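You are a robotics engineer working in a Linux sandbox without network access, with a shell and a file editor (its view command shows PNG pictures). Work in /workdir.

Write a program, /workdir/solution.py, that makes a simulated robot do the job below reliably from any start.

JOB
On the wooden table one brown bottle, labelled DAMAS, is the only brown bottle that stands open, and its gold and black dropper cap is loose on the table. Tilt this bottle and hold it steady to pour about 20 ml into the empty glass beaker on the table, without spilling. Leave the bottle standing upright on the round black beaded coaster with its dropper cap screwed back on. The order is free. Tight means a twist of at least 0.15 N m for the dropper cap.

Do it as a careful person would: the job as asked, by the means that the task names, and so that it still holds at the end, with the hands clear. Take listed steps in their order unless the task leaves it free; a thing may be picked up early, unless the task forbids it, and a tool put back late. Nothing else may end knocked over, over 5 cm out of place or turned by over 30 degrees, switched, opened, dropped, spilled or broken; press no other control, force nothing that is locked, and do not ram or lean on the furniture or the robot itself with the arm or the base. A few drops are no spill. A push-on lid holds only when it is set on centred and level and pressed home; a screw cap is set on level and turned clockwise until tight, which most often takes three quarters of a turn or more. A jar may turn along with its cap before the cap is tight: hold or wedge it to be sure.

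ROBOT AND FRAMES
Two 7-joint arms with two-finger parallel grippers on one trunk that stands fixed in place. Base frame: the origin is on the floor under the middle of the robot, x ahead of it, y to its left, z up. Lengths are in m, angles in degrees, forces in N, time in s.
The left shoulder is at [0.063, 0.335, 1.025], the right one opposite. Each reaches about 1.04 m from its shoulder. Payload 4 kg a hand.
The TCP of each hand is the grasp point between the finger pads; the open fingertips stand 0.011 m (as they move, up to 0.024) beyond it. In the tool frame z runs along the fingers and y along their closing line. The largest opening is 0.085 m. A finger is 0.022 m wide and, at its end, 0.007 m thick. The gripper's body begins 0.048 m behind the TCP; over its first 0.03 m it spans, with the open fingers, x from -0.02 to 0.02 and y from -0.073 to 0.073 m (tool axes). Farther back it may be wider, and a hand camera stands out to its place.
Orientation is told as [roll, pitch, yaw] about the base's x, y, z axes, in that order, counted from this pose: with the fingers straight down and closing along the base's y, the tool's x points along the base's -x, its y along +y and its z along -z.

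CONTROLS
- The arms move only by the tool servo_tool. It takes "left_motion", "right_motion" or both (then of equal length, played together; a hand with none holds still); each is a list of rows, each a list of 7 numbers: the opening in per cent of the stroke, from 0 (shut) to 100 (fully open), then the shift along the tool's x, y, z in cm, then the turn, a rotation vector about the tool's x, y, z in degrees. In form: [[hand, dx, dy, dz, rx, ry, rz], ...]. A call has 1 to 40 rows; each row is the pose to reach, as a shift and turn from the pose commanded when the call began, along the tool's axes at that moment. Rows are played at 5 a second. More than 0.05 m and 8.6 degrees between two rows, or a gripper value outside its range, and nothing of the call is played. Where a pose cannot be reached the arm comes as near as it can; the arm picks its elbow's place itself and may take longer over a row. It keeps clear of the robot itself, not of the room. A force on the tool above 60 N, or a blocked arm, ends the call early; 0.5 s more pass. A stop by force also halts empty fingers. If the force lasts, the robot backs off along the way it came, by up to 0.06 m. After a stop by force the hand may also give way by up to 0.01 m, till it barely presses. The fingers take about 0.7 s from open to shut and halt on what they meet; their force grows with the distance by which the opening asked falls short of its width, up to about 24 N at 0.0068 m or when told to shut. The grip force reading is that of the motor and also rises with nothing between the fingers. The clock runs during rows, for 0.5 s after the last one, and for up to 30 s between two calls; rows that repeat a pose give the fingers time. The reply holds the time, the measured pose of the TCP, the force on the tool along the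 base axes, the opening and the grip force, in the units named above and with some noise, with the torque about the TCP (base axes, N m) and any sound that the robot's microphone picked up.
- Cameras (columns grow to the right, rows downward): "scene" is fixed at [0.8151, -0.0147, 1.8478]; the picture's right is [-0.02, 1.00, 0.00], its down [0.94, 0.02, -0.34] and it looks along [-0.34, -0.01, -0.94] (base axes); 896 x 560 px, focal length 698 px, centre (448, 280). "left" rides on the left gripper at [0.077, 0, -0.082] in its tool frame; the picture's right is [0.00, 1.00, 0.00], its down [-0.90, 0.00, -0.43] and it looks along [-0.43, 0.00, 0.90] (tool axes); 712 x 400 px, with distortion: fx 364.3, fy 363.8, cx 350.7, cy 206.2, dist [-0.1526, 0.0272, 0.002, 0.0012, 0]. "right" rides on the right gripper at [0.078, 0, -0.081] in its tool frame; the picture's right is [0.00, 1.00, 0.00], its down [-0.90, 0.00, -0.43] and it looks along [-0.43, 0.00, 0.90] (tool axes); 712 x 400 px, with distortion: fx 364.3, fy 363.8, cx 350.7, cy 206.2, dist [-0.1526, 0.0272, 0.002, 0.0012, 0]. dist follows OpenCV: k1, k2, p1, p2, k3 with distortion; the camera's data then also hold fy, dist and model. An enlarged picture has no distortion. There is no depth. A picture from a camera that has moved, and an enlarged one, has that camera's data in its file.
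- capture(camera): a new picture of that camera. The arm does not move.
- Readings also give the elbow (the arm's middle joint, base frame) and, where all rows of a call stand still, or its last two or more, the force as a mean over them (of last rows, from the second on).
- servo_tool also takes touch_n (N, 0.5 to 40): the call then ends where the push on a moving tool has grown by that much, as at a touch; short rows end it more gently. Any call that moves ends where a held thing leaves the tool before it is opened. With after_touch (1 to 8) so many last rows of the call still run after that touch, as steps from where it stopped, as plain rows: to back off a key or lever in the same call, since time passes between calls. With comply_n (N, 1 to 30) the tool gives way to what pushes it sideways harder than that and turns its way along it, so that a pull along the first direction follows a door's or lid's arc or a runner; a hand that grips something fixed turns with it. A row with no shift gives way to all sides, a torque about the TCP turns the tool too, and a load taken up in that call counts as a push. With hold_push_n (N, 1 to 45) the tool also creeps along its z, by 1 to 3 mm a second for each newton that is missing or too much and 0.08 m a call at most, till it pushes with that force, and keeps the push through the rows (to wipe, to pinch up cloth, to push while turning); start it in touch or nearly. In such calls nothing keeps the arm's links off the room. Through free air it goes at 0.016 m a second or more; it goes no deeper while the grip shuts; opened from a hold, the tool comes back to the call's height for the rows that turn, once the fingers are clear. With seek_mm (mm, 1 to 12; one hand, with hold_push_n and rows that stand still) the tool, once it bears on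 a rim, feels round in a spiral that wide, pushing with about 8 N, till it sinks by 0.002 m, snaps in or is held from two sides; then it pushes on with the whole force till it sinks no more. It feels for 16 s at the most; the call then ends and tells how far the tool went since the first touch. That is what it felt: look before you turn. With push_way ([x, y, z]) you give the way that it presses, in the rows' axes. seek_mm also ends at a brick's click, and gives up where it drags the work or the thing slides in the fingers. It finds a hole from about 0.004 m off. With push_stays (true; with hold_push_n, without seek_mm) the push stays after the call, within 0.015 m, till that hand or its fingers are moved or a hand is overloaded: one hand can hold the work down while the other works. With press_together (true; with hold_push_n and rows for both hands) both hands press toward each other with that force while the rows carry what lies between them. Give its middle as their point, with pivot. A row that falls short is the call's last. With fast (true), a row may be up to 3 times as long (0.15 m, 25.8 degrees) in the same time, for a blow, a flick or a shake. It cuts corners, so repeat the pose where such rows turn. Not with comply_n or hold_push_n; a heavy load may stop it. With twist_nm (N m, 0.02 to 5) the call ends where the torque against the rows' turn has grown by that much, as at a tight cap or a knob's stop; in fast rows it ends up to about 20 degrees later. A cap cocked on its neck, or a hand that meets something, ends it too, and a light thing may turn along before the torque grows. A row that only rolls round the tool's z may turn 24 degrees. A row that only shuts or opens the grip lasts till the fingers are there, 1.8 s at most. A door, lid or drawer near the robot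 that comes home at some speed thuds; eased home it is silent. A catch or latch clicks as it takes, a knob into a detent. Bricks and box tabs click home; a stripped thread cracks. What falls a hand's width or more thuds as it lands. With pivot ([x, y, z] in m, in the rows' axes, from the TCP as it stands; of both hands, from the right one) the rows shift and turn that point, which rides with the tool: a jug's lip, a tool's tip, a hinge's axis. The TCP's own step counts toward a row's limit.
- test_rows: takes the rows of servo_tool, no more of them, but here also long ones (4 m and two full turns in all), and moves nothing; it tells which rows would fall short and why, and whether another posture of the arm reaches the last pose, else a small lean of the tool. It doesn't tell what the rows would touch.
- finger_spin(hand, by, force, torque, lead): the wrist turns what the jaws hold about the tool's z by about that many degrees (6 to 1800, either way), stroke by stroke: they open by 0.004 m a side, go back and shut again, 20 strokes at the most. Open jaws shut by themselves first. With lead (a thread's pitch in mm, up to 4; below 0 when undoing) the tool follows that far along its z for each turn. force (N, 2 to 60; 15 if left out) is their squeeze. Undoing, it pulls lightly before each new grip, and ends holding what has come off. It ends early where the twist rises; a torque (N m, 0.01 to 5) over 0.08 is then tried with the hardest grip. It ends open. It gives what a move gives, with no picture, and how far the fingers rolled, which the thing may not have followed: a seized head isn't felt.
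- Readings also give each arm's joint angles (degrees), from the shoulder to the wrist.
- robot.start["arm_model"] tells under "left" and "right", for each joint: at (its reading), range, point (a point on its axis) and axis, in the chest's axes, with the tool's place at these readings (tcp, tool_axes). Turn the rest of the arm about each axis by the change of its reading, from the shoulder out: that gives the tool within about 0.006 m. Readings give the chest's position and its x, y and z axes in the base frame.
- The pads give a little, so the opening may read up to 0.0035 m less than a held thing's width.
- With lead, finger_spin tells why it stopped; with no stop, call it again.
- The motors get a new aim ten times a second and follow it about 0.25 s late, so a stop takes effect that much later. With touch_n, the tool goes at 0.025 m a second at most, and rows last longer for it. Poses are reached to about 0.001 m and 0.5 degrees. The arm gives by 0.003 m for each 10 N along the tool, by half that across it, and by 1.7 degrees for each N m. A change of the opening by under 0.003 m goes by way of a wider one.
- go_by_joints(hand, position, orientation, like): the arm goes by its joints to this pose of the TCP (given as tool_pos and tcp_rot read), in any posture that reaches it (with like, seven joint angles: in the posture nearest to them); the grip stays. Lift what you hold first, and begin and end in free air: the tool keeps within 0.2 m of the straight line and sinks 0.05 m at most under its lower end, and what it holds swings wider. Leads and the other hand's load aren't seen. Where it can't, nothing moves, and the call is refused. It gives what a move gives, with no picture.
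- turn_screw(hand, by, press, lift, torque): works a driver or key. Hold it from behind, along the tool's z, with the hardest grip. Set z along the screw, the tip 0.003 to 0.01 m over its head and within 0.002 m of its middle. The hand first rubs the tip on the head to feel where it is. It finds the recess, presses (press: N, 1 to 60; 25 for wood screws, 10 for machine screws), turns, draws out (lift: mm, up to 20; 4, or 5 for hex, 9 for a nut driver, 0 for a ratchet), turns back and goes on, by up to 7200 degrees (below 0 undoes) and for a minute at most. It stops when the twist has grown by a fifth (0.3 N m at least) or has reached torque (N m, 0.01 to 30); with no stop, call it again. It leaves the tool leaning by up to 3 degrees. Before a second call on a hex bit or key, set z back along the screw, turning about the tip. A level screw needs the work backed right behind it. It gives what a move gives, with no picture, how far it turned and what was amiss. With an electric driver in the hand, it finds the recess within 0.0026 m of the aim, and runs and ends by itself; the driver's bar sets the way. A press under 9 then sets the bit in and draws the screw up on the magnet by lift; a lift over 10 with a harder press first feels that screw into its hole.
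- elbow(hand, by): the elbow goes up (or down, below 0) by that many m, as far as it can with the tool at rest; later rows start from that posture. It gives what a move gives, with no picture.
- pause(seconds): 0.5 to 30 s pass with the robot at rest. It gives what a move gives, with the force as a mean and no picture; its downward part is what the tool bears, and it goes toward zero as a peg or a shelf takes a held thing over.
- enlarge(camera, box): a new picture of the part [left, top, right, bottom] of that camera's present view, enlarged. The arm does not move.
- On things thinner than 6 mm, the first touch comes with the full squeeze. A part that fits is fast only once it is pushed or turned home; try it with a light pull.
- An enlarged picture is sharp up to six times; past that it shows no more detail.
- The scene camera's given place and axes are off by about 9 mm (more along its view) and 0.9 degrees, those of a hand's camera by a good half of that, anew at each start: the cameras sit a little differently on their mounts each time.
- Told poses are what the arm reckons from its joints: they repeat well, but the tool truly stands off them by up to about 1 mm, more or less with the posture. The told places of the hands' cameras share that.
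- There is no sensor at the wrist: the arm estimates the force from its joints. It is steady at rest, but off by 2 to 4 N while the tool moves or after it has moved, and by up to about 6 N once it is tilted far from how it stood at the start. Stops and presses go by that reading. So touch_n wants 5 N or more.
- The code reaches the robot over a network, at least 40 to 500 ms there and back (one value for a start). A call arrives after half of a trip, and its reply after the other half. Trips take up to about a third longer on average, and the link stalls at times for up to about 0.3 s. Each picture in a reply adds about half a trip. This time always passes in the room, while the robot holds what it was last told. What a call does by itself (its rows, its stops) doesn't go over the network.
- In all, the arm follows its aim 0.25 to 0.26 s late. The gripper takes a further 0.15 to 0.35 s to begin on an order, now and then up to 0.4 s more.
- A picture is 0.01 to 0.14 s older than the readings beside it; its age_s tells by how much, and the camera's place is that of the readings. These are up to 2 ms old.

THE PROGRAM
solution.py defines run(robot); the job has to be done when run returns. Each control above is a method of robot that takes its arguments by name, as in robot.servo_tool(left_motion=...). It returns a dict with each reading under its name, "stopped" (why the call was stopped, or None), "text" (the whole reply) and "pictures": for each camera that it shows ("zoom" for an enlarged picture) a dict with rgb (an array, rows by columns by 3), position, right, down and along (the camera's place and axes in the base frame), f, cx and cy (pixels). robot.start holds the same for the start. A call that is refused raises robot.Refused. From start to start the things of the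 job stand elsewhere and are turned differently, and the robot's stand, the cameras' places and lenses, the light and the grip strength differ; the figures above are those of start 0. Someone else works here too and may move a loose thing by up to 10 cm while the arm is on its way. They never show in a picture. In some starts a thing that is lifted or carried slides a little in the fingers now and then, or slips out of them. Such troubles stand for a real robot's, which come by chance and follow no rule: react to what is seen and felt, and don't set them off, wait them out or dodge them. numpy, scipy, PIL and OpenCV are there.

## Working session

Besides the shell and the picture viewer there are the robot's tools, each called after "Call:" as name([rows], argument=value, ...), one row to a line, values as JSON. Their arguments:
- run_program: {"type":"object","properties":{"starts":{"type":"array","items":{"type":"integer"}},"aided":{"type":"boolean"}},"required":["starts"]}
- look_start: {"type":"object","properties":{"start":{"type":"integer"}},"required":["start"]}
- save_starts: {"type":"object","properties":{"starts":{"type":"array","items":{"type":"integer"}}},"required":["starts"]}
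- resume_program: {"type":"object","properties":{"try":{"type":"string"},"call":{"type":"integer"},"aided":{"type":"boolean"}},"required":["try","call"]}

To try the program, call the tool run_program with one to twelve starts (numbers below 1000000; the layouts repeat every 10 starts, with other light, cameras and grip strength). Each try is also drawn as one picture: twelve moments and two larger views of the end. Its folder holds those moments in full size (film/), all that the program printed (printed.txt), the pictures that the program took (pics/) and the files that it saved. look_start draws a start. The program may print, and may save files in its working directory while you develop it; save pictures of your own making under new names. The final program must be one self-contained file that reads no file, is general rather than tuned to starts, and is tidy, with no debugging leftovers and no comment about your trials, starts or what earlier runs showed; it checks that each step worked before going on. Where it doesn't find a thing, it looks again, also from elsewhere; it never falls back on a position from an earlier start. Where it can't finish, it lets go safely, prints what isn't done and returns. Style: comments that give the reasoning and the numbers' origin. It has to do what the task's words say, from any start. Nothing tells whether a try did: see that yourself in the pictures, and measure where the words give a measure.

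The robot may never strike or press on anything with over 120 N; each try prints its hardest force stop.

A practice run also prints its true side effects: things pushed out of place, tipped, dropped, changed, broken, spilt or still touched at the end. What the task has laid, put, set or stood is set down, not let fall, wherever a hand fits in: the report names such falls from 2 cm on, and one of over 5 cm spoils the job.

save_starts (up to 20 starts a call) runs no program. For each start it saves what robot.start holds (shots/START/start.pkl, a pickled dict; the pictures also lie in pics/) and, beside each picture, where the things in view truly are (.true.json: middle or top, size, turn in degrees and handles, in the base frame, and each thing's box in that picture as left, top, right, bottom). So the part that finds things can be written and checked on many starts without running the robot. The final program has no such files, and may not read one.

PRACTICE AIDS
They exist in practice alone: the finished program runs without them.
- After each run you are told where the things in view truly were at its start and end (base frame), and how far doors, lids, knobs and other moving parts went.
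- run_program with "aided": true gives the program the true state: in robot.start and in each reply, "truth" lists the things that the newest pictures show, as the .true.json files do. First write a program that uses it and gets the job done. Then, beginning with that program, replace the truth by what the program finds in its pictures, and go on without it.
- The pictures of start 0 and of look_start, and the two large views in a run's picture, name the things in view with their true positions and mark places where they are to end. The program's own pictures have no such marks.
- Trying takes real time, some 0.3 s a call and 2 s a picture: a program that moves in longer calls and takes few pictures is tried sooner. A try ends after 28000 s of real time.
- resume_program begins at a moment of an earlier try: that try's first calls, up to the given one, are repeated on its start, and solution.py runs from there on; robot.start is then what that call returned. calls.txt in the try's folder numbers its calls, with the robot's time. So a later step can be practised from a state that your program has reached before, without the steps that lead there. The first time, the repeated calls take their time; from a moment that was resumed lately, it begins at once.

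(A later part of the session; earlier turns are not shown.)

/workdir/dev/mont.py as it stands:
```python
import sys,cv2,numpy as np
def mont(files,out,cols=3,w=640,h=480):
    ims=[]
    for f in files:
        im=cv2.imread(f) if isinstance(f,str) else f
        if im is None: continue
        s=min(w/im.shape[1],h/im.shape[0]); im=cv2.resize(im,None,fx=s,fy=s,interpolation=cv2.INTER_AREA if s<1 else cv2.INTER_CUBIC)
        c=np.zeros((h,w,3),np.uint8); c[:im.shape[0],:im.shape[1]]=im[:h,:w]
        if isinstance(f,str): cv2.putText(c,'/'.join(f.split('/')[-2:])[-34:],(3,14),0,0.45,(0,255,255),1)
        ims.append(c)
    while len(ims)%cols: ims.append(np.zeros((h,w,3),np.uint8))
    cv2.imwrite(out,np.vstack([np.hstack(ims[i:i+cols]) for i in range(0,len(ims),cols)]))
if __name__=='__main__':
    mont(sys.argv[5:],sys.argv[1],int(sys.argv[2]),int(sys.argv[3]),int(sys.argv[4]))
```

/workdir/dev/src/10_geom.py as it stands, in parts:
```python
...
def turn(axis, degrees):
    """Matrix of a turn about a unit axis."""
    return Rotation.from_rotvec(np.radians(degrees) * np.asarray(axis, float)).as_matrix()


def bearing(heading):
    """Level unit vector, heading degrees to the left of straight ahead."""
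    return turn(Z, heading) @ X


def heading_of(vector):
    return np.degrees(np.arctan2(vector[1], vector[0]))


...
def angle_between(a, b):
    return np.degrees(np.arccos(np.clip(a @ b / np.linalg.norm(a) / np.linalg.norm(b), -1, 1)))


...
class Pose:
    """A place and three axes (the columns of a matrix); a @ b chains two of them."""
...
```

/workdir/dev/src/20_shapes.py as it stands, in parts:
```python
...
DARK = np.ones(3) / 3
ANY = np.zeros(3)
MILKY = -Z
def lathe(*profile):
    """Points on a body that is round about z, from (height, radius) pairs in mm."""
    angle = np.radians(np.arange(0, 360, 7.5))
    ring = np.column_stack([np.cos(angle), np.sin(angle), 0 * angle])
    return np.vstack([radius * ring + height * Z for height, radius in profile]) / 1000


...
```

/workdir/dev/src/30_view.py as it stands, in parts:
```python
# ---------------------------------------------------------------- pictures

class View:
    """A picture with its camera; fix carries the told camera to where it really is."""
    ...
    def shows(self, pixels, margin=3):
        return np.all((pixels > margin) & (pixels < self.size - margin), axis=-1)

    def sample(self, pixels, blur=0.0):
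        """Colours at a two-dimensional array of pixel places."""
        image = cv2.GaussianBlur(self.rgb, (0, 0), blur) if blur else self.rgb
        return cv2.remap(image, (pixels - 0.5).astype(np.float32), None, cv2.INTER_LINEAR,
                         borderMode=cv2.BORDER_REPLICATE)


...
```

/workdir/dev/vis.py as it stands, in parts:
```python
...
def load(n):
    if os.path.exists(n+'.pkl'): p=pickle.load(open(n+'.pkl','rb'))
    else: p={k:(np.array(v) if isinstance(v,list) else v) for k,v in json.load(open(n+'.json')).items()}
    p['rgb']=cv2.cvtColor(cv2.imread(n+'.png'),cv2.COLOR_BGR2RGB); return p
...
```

View /tmp/m.png

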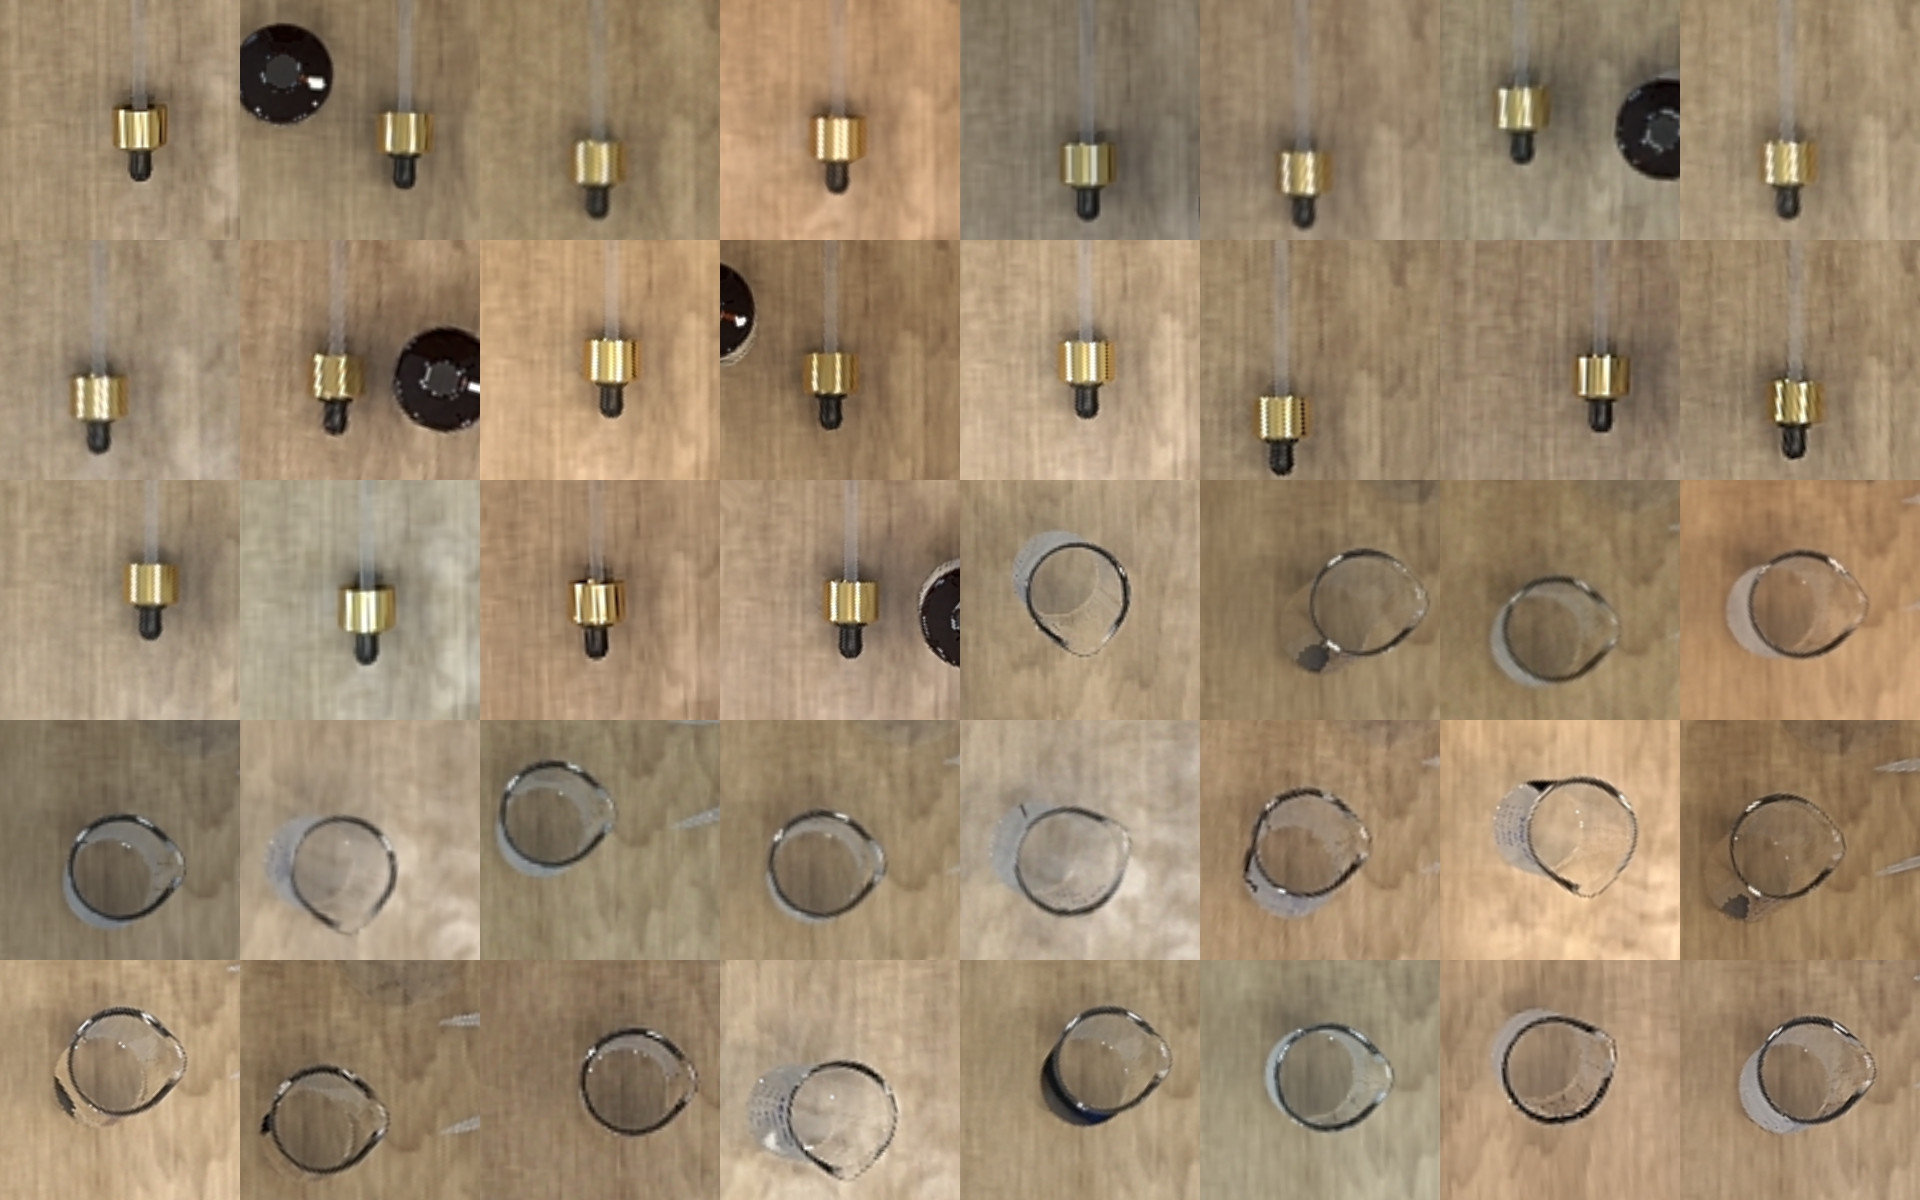

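```bash
cd /workdir; cat >> dev/src/20_shapes.py <<'E'
# Sizes of the four things, measured in close-ups (m).
BOTTLE_RADIUS, BOTTLE_HEIGHT, NECK_RADIUS, SHOULDER_HEIGHT = 0.024, 0.127, 0.0093, 0.103
BEAKER_RADIUS, BEAKER_HEIGHT = 0.027, 0.073
COASTER_RADIUS, COASTER_HEIGHT, COASTER_FLOOR = 0.0625, 0.021, 0.010
COLLAR_RADIUS, TUBE_LENGTH = 0.0145, 0.101

# Standing things have their origin in the middle of the foot. The cap has it in the middle of
# the gold collar, with z toward the bulb.
NECK = (lathe((108.5, 9.25), (127, 9.25)), DARK)
SHOULDER = (lathe((99.7, 23.8), (102.7, 23.1), (104.7, 21), (106.7, 16), (108.5, 9.25)), DARK)
LABEL = (lathe((6.3, 23.8), (99.7, 23.8)), ANY)
BULB = (lathe((12.5, 5.4), (23.3, 5.8), (25.4, 5.3), (27.2, 4.1), (28.4, 2.2), (28.8, 0.1)), DARK)
FLANGE = (lathe((9, 8.25), (12, 8.25)), DARK)
COLLAR = (lathe((-10.1, 14.55), (9.1, 14.55), (10.1, 13.5)), ANY)
TUBE = (lathe((-16, 3.3), (-87.5, 3.3), (-100.6, 1.1)), MILKY)
SHAPES = {
    "bottle": [NECK, SHOULDER, LABEL],
    "cap": [BULB, FLANGE, COLLAR, TUBE],
    "beaker": [(lathe((0, 22), (1, 24), (3, 25.2), (70, 25.2)), ANY), (lathe((72, 26)), ANY)],
    "coaster": [(lathe((0, 53), (3, 58), (10, 60.5), (17, 58), (20, 53)), DARK)],
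}


E
cat > dev/src/40_overhead.py <<'E'
class Overhead:
    """The scene picture redrawn as a plan of all that the arms can reach, 1 mm to a pixel."""

    CORNER = np.array([0.40, -0.60])
    SIZE = (600, 1200)

    def __init__(self, view, table):
        self.view, self.table = view, table
        plan, seen = self.plan(0.0)
        # The wood is warmer in colour than the floor under any light; the chairs are warmer still.
        warmth = cv2.GaussianBlur(plan[..., 0] - plan[..., 2], (0, 0), 3)
        lit = seen & (plan.mean(-1) > np.median(plan.mean(-1)[seen]) - 0.5)
        floor, wood = np.percentile(warmth[lit], [10, 75])
        for _ in range(5):
            warm = warmth > (floor + wood) / 2
            floor, wood = np.median(warmth[lit & ~warm]), np.median(warmth[lit & warm])
        bare = (lit & (np.abs(warmth - wood) < 0.55 * (wood - floor))).astype(np.uint8)
        bare = cv2.morphologyEx(bare, cv2.MORPH_OPEN, np.ones((9, 9), np.uint8))
        _, patches, stats, _ = cv2.connectedComponentsWithStats(bare)
        self.bare = (patches == 1 + stats[1:, cv2.CC_STAT_AREA].argmax()).astype(np.uint8)
        self.top = cv2.fillConvexPoly(np.zeros_like(bare), cv2.convexHull(cv2.findNonZero(self.bare)), 1)
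        self.wood = np.median(plan[self.bare > 0], axis=0)

    def place(self, row, column, height=0.0):
        return np.stack(np.broadcast_arrays(self.CORNER[0] + row / 1000, self.CORNER[1] + column / 1000,
                                            self.table + height), -1)

    def plan(self, height):
        """Log colours on the level plane this far above the table, and where it is in view."""
        pixels = self.view.pixels(self.place(*np.indices(self.SIZE), height))
        return np.log(self.view.sample(pixels) + 8), self.view.shows(pixels)

    @staticmethod
    def around(image, inner, outer):
        """Mean over a ring (radii in mm) about each pixel."""
        reach = int(outer) + 1
        radius = np.hypot(*np.mgrid[-reach:reach + 1, -reach:reach + 1])
        ring = ((radius >= inner) & (radius <= outer)).astype(np.float32)
        return cv2.filter2D(image, -1, ring / ring.sum())

    def find(self, name, hands=()):
        """The pose of a thing on the table and how well it matches (about 1 at best).

        hands are points on the robot: its black grippers must not pass for a dark thing.
        """
        height = {"bottle": SHOULDER_HEIGHT, "beaker": BEAKER_HEIGHT,
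                  "coaster": COASTER_FLOOR, "cap": COLLAR_RADIUS}[name]
        plan, seen = self.plan(height)
        tone = (plan - self.wood).astype(np.float32)
        grey = tone.mean(-1)
        dark = np.clip(-grey / 0.4 - 0.75, 0, 1)
        if name == "coaster":
            score = self.around(dark, 0, 55) - self.around(dark, 67, 77)
        elif name == "bottle":
            score = self.around(dark, 0, 21) - self.around(dark, 28, 36)
        elif name == "cap":
            gold = np.clip((tone[..., 1] - tone[..., 2]) / 0.2 - 0.3, 0, 1)
            score = self.around(gold, 0, 11) - self.around(gold, 20, 28)
        else:
            # From above the glass shows only by its rim, a dark line 2 mm wide.
            line = cv2.morphologyEx(cv2.GaussianBlur(grey, (0, 0), 0.7), cv2.MORPH_BLACKHAT,
                                    np.ones((7, 7), np.uint8))
            line = np.clip(line / 0.25, 0, 1)
            score = (self.around(line, 24.5, 26.5) - self.around(line, 29, 33) / 2
                     - self.around(line, 18, 22) / 2 - self.around(dark, 0, 20))
        allowed = seen & (self.top > 0)
        if len(hands):
            eye = self.view.camera.at
            cast = eye + (hands - eye) * ((self.table + height - eye[2]) / (hands[:, 2:] - eye[2]))
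            cover = np.zeros(self.SIZE, np.uint8)
            for row, column in np.round((cast[:, :2] - self.CORNER) * 1000).astype(int):
                cv2.circle(cover, (int(column), int(row)), 12, 1, -1)
            allowed &= cover == 0
        row, column = np.unravel_index(np.where(allowed, score, -1).argmax(), self.SIZE)
        pose, match = Pose(self.place(row, column)), score[row, column]
        if name == "cap":
            # The bulb is a dark stub 20 mm from the collar's middle with bare wood around it.
            def darkness(heading, out, across):
                spot = [row, column, 0] + turn(Z, heading) @ [out, across, 0]
                return cv2.getRectSubPix(dark, (5, 5), (spot[1], spot[0])).mean()

            stubs = {heading: darkness(heading, 17, 0) + darkness(heading, 23, 0)
                     - darkness(heading, 22, 11) / 2 - darkness(heading, 22, -11) / 2
                     - darkness(heading, 36, 0) for heading in range(0, 360, 3)}
            best = max(stubs.values())
            bulb = sum(bearing(heading) for heading in stubs if stubs[heading] > best - 0.2)
            pose = Pose(pose.at + COLLAR_RADIUS * Z, turn(Z, heading_of(bulb)) @ turn(Y, 90))
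            match = min(match, best / 2)
        return pose, float(match) if allowed[row, column] else 0.0

    def open_places(self, margin):
        """Places on the table, 10 mm apart, with nothing but bare wood within margin."""
        room = cv2.distanceTransform(np.pad(self.bare, 1), cv2.DIST_L2, 5)[1:-1, 1:-1]
        rows, columns = np.nonzero(room[::10, ::10] > 1000 * margin)
        return self.place(10 * rows, 10 * columns)


E
cat >> dev/vis.py <<'E'
NAMES={'bottle':'dropper bottle','beaker':'glass beaker','coaster':'beaded black coaster','cap':'dropper cap'}
def true_pose(name,t):
    c=np.array(t['centre'],float)
    if name=='cap': 
        a=bearing(t['yaw']+90); return Pose(c-0.0368*a,turn(Z,t['yaw']+270)@turn(Y,90))
    return Pose([c[0],c[1],t['foot_top_z'][0]])
def layout(i):
    T={}
    for j in (i%10,i%10+10):
        d=json.load(open(f'/workdir/shots/{j}/pics/000_scene.true.json')); d=d['things'] if isinstance(d,dict) else d
        T.update({t['name']:t for t in d})
    return {n:true_pose(n,T[m]) for n,m in NAMES.items()}
E
cat > /tmp/t8.py <<'E'
exec(open('/workdir/dev/vis.py').read())
ims=[]
for i in sorted(int(x) for x in os.listdir('shots')):
    s=pickle.load(open(f'shots/{i}/start.pkl','rb')); t=time.time(); o=Overhead(View(s['pictures']['scene']),0.94); T=layout(i); out=[]
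    for n in NAMES:
        p,m=o.find(n); out.append('%s %.2f %s'%(n,m,((p.at-T[n].at)[:2]*1000).round().astype(int))+(' %.0f'%angle_between(p.axes[:,2],T[n].axes[:,2]) if n=='cap' else ''))
    print(i,' | '.join(out),round(time.time()-t,2))
    im=(np.exp(o.plan(0)[0])-8).astype(np.uint8)[...,::-1].copy(); im[o.bare>0,1]=200; im[o.top==0]//=2
    for q in o.open_places(0.045): cv2.circle(im,(int((q[1]+.6)*1000),int((q[0]-.4)*1000)),2,(0,0,255),-1)
    ims.append(im)
mont(ims[:20],'/tmp/m.png',4,480,240)
E
python3 /tmp/t8.py
```

```text
0 bottle 0.91 [-1 -6] | beaker 0.69 [3 1] | coaster 1.00 [ 5 -4] | cap 0.52 [  0 -12] 10 0.73
1 bottle 0.95 [  2 -23] | beaker 0.52 [ -1 -21] | coaster 0.99 [  2 -20] | cap 0.67 [ 172 -487] 161 0.71
2 bottle 0.95 [-13   1] | beaker 0.58 [-14   1] | coaster 1.00 [-15   3] | cap 0.48 [ 161 -458] 96 0.78
3 bottle 0.96 [1 2] | beaker 0.55 [-2 -1] | coaster 1.00 [-1  1] | cap 0.58 [ 179 -465] 99 0.71
4 bottle 0.89 [-12  -3] | beaker 0.67 [-14  -1] | coaster 1.00 [-11   0] | cap 0.54 [ 160 -462] 102 0.73
5 bottle 0.84 [-19   7] | beaker 0.69 [-15   9] | coaster 1.00 [-14  12] | cap 0.44 [-20   5] 12 0.77
6 bottle 0.89 [14 18] | beaker 0.62 [13 23] | coaster 1.00 [17 23] | cap 0.51 [ 189 -432] 100 0.73
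7 bottle 0.92 [-13   7] | beaker 0.68 [-11   9] | coaster 1.00 [-10   9] | cap 0.46 [-15   3] 12 0.68
8 bottle 0.94 [-7  9] | beaker 0.71 [-10   6] | coaster 1.00 [-11  10] | cap 0.64 [ 171 -459] 136 0.71
9 bottle 0.90 [0 9] | beaker 0.64 [-2  7] | coaster 1.00 [-2 13] | cap 0.60 [-3 10] 12 0.81
10 bottle 0.93 [ 7 -6] | beaker 0.51 [  4 -10] | coaster 1.00 [ 6 -6] | cap 0.61 [ 185 -476] 137 0.69
11 bottle 0.95 [0 2] | beaker 0.55 [-3  9] | coaster 0.99 [2 8] | cap 0.64 [ 167 -446] 153 0.74
12 bottle 0.96 [ 8 -2] | beaker 0.65 [ 9 -1] | coaster 1.00 [11 -1] | cap 0.56 [ 4 -6] 12 0.76
13 bottle 0.94 [-19  19] | beaker 0.68 [-20  18] | coaster 1.00 [-19  19] | cap 0.56 [ 151 -444] 100 0.7
14 bottle 0.95 [  1 -19] | beaker 0.73 [ -1 -17] | coaster 1.00 [  2 -17] | cap 0.63 [ -3 -23] 10 0.73
15 bottle 0.95 [-10   5] | beaker 0.64 [-18   0] | coaster 0.99 [-14   3] | cap 0.62 [-16  -2] 18 0.67
16 bottle 0.98 [ 15 -14] | beaker 0.56 [  8 -11] | coaster 0.99 [ 13 -11] | cap 0.68 [ 182 -477] 158 0.64
17 bottle 0.90 [ 4 -3] | beaker 0.64 [ 1 -4] | coaster 1.00 [ 2 -2] | cap 0.49 [ 185 -468] 93 0.65
18 bottle 0.93 [7 1] | beaker 0.79 [5 2] | coaster 0.99 [6 5] | cap 0.47 [5 0] 9 0.67
19 bottle 0.92 [ 8 -3] | beaker 0.65 [ 5 -5] | coaster 1.00 [ 6 -2] | cap 0.71 [ 4 -8] 9 0.65
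```

View /tmp/m.png

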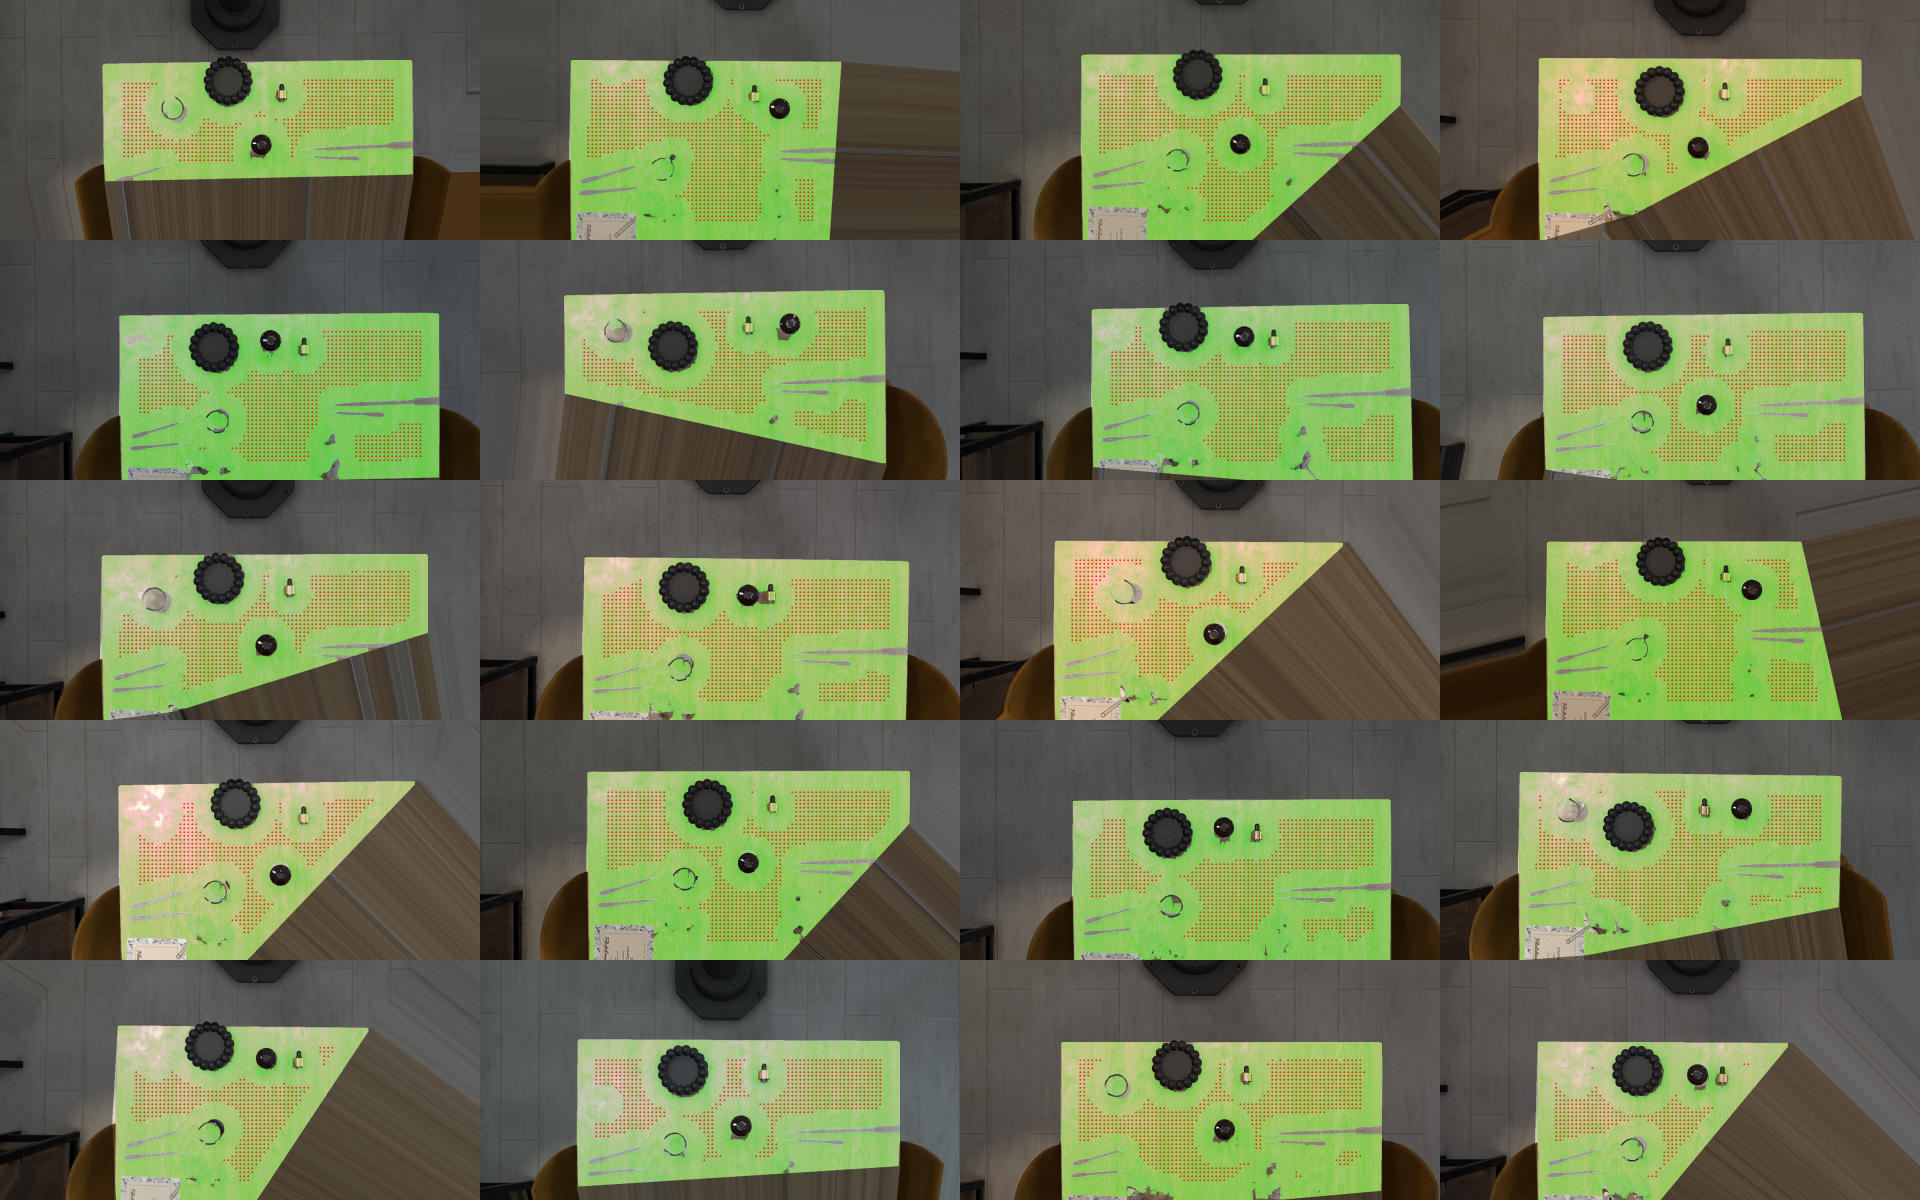

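```bash
cd /workdir; ls; ls dev dev/src runs; wc -l dev/src/*; cat dev/src/10_geom.py dev/src/20_shapes.py
```

```text
dev
pics
runs
shots
solution.py
start0
dev:
base.py
e1.py
e2.py
e3.py
e4.py
e5.py
e6.py
kin.py
model.py
mont.py
shapefit.py
src
util.py
vis.py

dev/src:
10_geom.py
20_shapes.py
30_view.py
40_overhead.py

runs:
002_start0
003_start0
004_start0
005_start0
006_start0
007_start0
008_start0
009_start0
010_start0
   73 dev/src/10_geom.py
   54 dev/src/20_shapes.py
  133 dev/src/30_view.py
   97 dev/src/40_overhead.py
  357 total
import cv2
import numpy as np
from scipy.spatial.transform import Rotation

X, Y, Z = np.eye(3)


# ---------------------------------------------------------------- geometry

def turn(axis, degrees):
    """Matrix of a turn about a unit axis."""
    return Rotation.from_rotvec(np.radians(degrees) * np.asarray(axis, float)).as_matrix()


def bearing(heading):
    """Level unit vector, heading degrees to the left of straight ahead."""
    return turn(Z, heading) @ X


def heading_of(vector):
    return np.degrees(np.arctan2(vector[1], vector[0]))


def attitude(heading, pitch, roll=0.0):
    """Tool axes with the fingers along heading and pitch degrees below level.

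    Roll 0 has the hand's camera on top and roll +-180 underneath.
    """
    level = np.column_stack([Z, -Y, X])
    return turn(Z, heading) @ turn(Y, pitch) @ level @ turn(Z, roll)


def angle_between(a, b):
    return np.degrees(np.arccos(np.clip(a @ b / np.linalg.norm(a) / np.linalg.norm(b), -1, 1)))


def apart(a, b):
    """Distance as seen from above."""
    return float(np.hypot(a[0] - b[0], a[1] - b[1]))


class Pose:
    """A place and three axes (the columns of a matrix); a @ b chains two of them."""

    def __init__(self, at=(0, 0, 0), axes=None):
        self.at = np.array(at, float)
        self.axes = np.eye(3) if axes is None else axes

    def __matmul__(self, other):
        return Pose(self.carry(other.at), self.axes @ other.axes)

    def __add__(self, shift):
        return Pose(self.at + shift, self.axes)

    def carry(self, points):
        return np.asarray(points, float) @ self.axes.T + self.at

    def inverse(self):
        return Pose(-self.at @ self.axes, self.axes.T)

    def backed(self, distance):
        """Drawn back along its own z."""
        return self + -distance * self.axes[:, 2]

    def toward(self, other, part):
        swing = Rotation.from_matrix(other.axes @ self.axes.T).as_rotvec()
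        return Pose(self.at + part * (other.at - self.at),
                    Rotation.from_rotvec(part * swing).as_matrix() @ self.axes)

    def degrees_to(self, other):
        return np.degrees(Rotation.from_matrix(other.axes @ self.axes.T).magnitude())


# ---------------------------------------------------------------- shapes

# A shape is a list of convex parts, each a cloud of points and a tint. The tint weighs the
# colour change from inside the part to outside it; with all zeros any change counts.
DARK = np.ones(3) / 3
ANY = np.zeros(3)
MILKY = -Z


def lathe(*profile):
    """Points on a body that is round about z, from (height, radius) pairs in mm."""
    angle = np.radians(np.arange(0, 360, 7.5))
    ring = np.column_stack([np.cos(angle), np.sin(angle), 0 * angle])
    return np.vstack([radius * ring + height * Z for height, radius in profile]) / 1000


def pad_shape():
    """Both open fingers in the tool frame: the dark rubber and the pale edge of its backing."""
    angle = np.radians(np.arange(0, 91, 15))
    corner = np.column_stack([6 + 5 * np.cos(angle), 6 + 5 * np.sin(angle)])
    rim = np.vstack([[11, -26.3], corner])
    shape = []
    for side in (1, -1):
        for edge, faces, tint in ((np.vstack([rim, rim * [-1, 1]]), (42.55, 44.0), DARK),
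                                  (rim[:5], (44.0, 49.05), ANY)):
            shape.append((np.array([[x, side * y, z] for x, z in edge for y in faces]) / 1000, tint))
    return shape


PADS = pad_shape()

# Sizes of the four things, measured in close-ups (m).
BOTTLE_RADIUS, BOTTLE_HEIGHT, NECK_RADIUS, SHOULDER_HEIGHT = 0.024, 0.127, 0.0093, 0.103
BEAKER_RADIUS, BEAKER_HEIGHT = 0.027, 0.073
COASTER_RADIUS, COASTER_HEIGHT, COASTER_FLOOR = 0.0625, 0.021, 0.010
COLLAR_RADIUS, TUBE_LENGTH = 0.0145, 0.101

# Standing things have their origin in the middle of the foot. The cap has it in the middle of
# the gold collar, with z toward the bulb.
NECK = (lathe((108.5, 9.25), (127, 9.25)), DARK)
SHOULDER = (lathe((99.7, 23.8), (102.7, 23.1), (104.7, 21), (106.7, 16), (108.5, 9.25)), DARK)
LABEL = (lathe((6.3, 23.8), (99.7, 23.8)), ANY)
BULB = (lathe((12.5, 5.4), (23.3, 5.8), (25.4, 5.3), (27.2, 4.1), (28.4, 2.2), (28.8, 0.1)), DARK)
FLANGE = (lathe((9, 8.25), (12, 8.25)), DARK)
COLLAR = (lathe((-10.1, 14.55), (9.1, 14.55), (10.1, 13.5)), ANY)
TUBE = (lathe((-16, 3.3), (-87.5, 3.3), (-100.6, 1.1)), MILKY)
SHAPES = {
    "bottle": [NECK, SHOULDER, LABEL],
    "cap": [BULB, FLANGE, COLLAR, TUBE],
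    "beaker": [(lathe((0, 22), (1, 24), (3, 25.2), (70, 25.2)), ANY), (lathe((72, 26)), ANY)],
    "coaster": [(lathe((0, 53), (3, 58), (10, 60.5), (17, 58), (20, 53)), DARK)],
}
```

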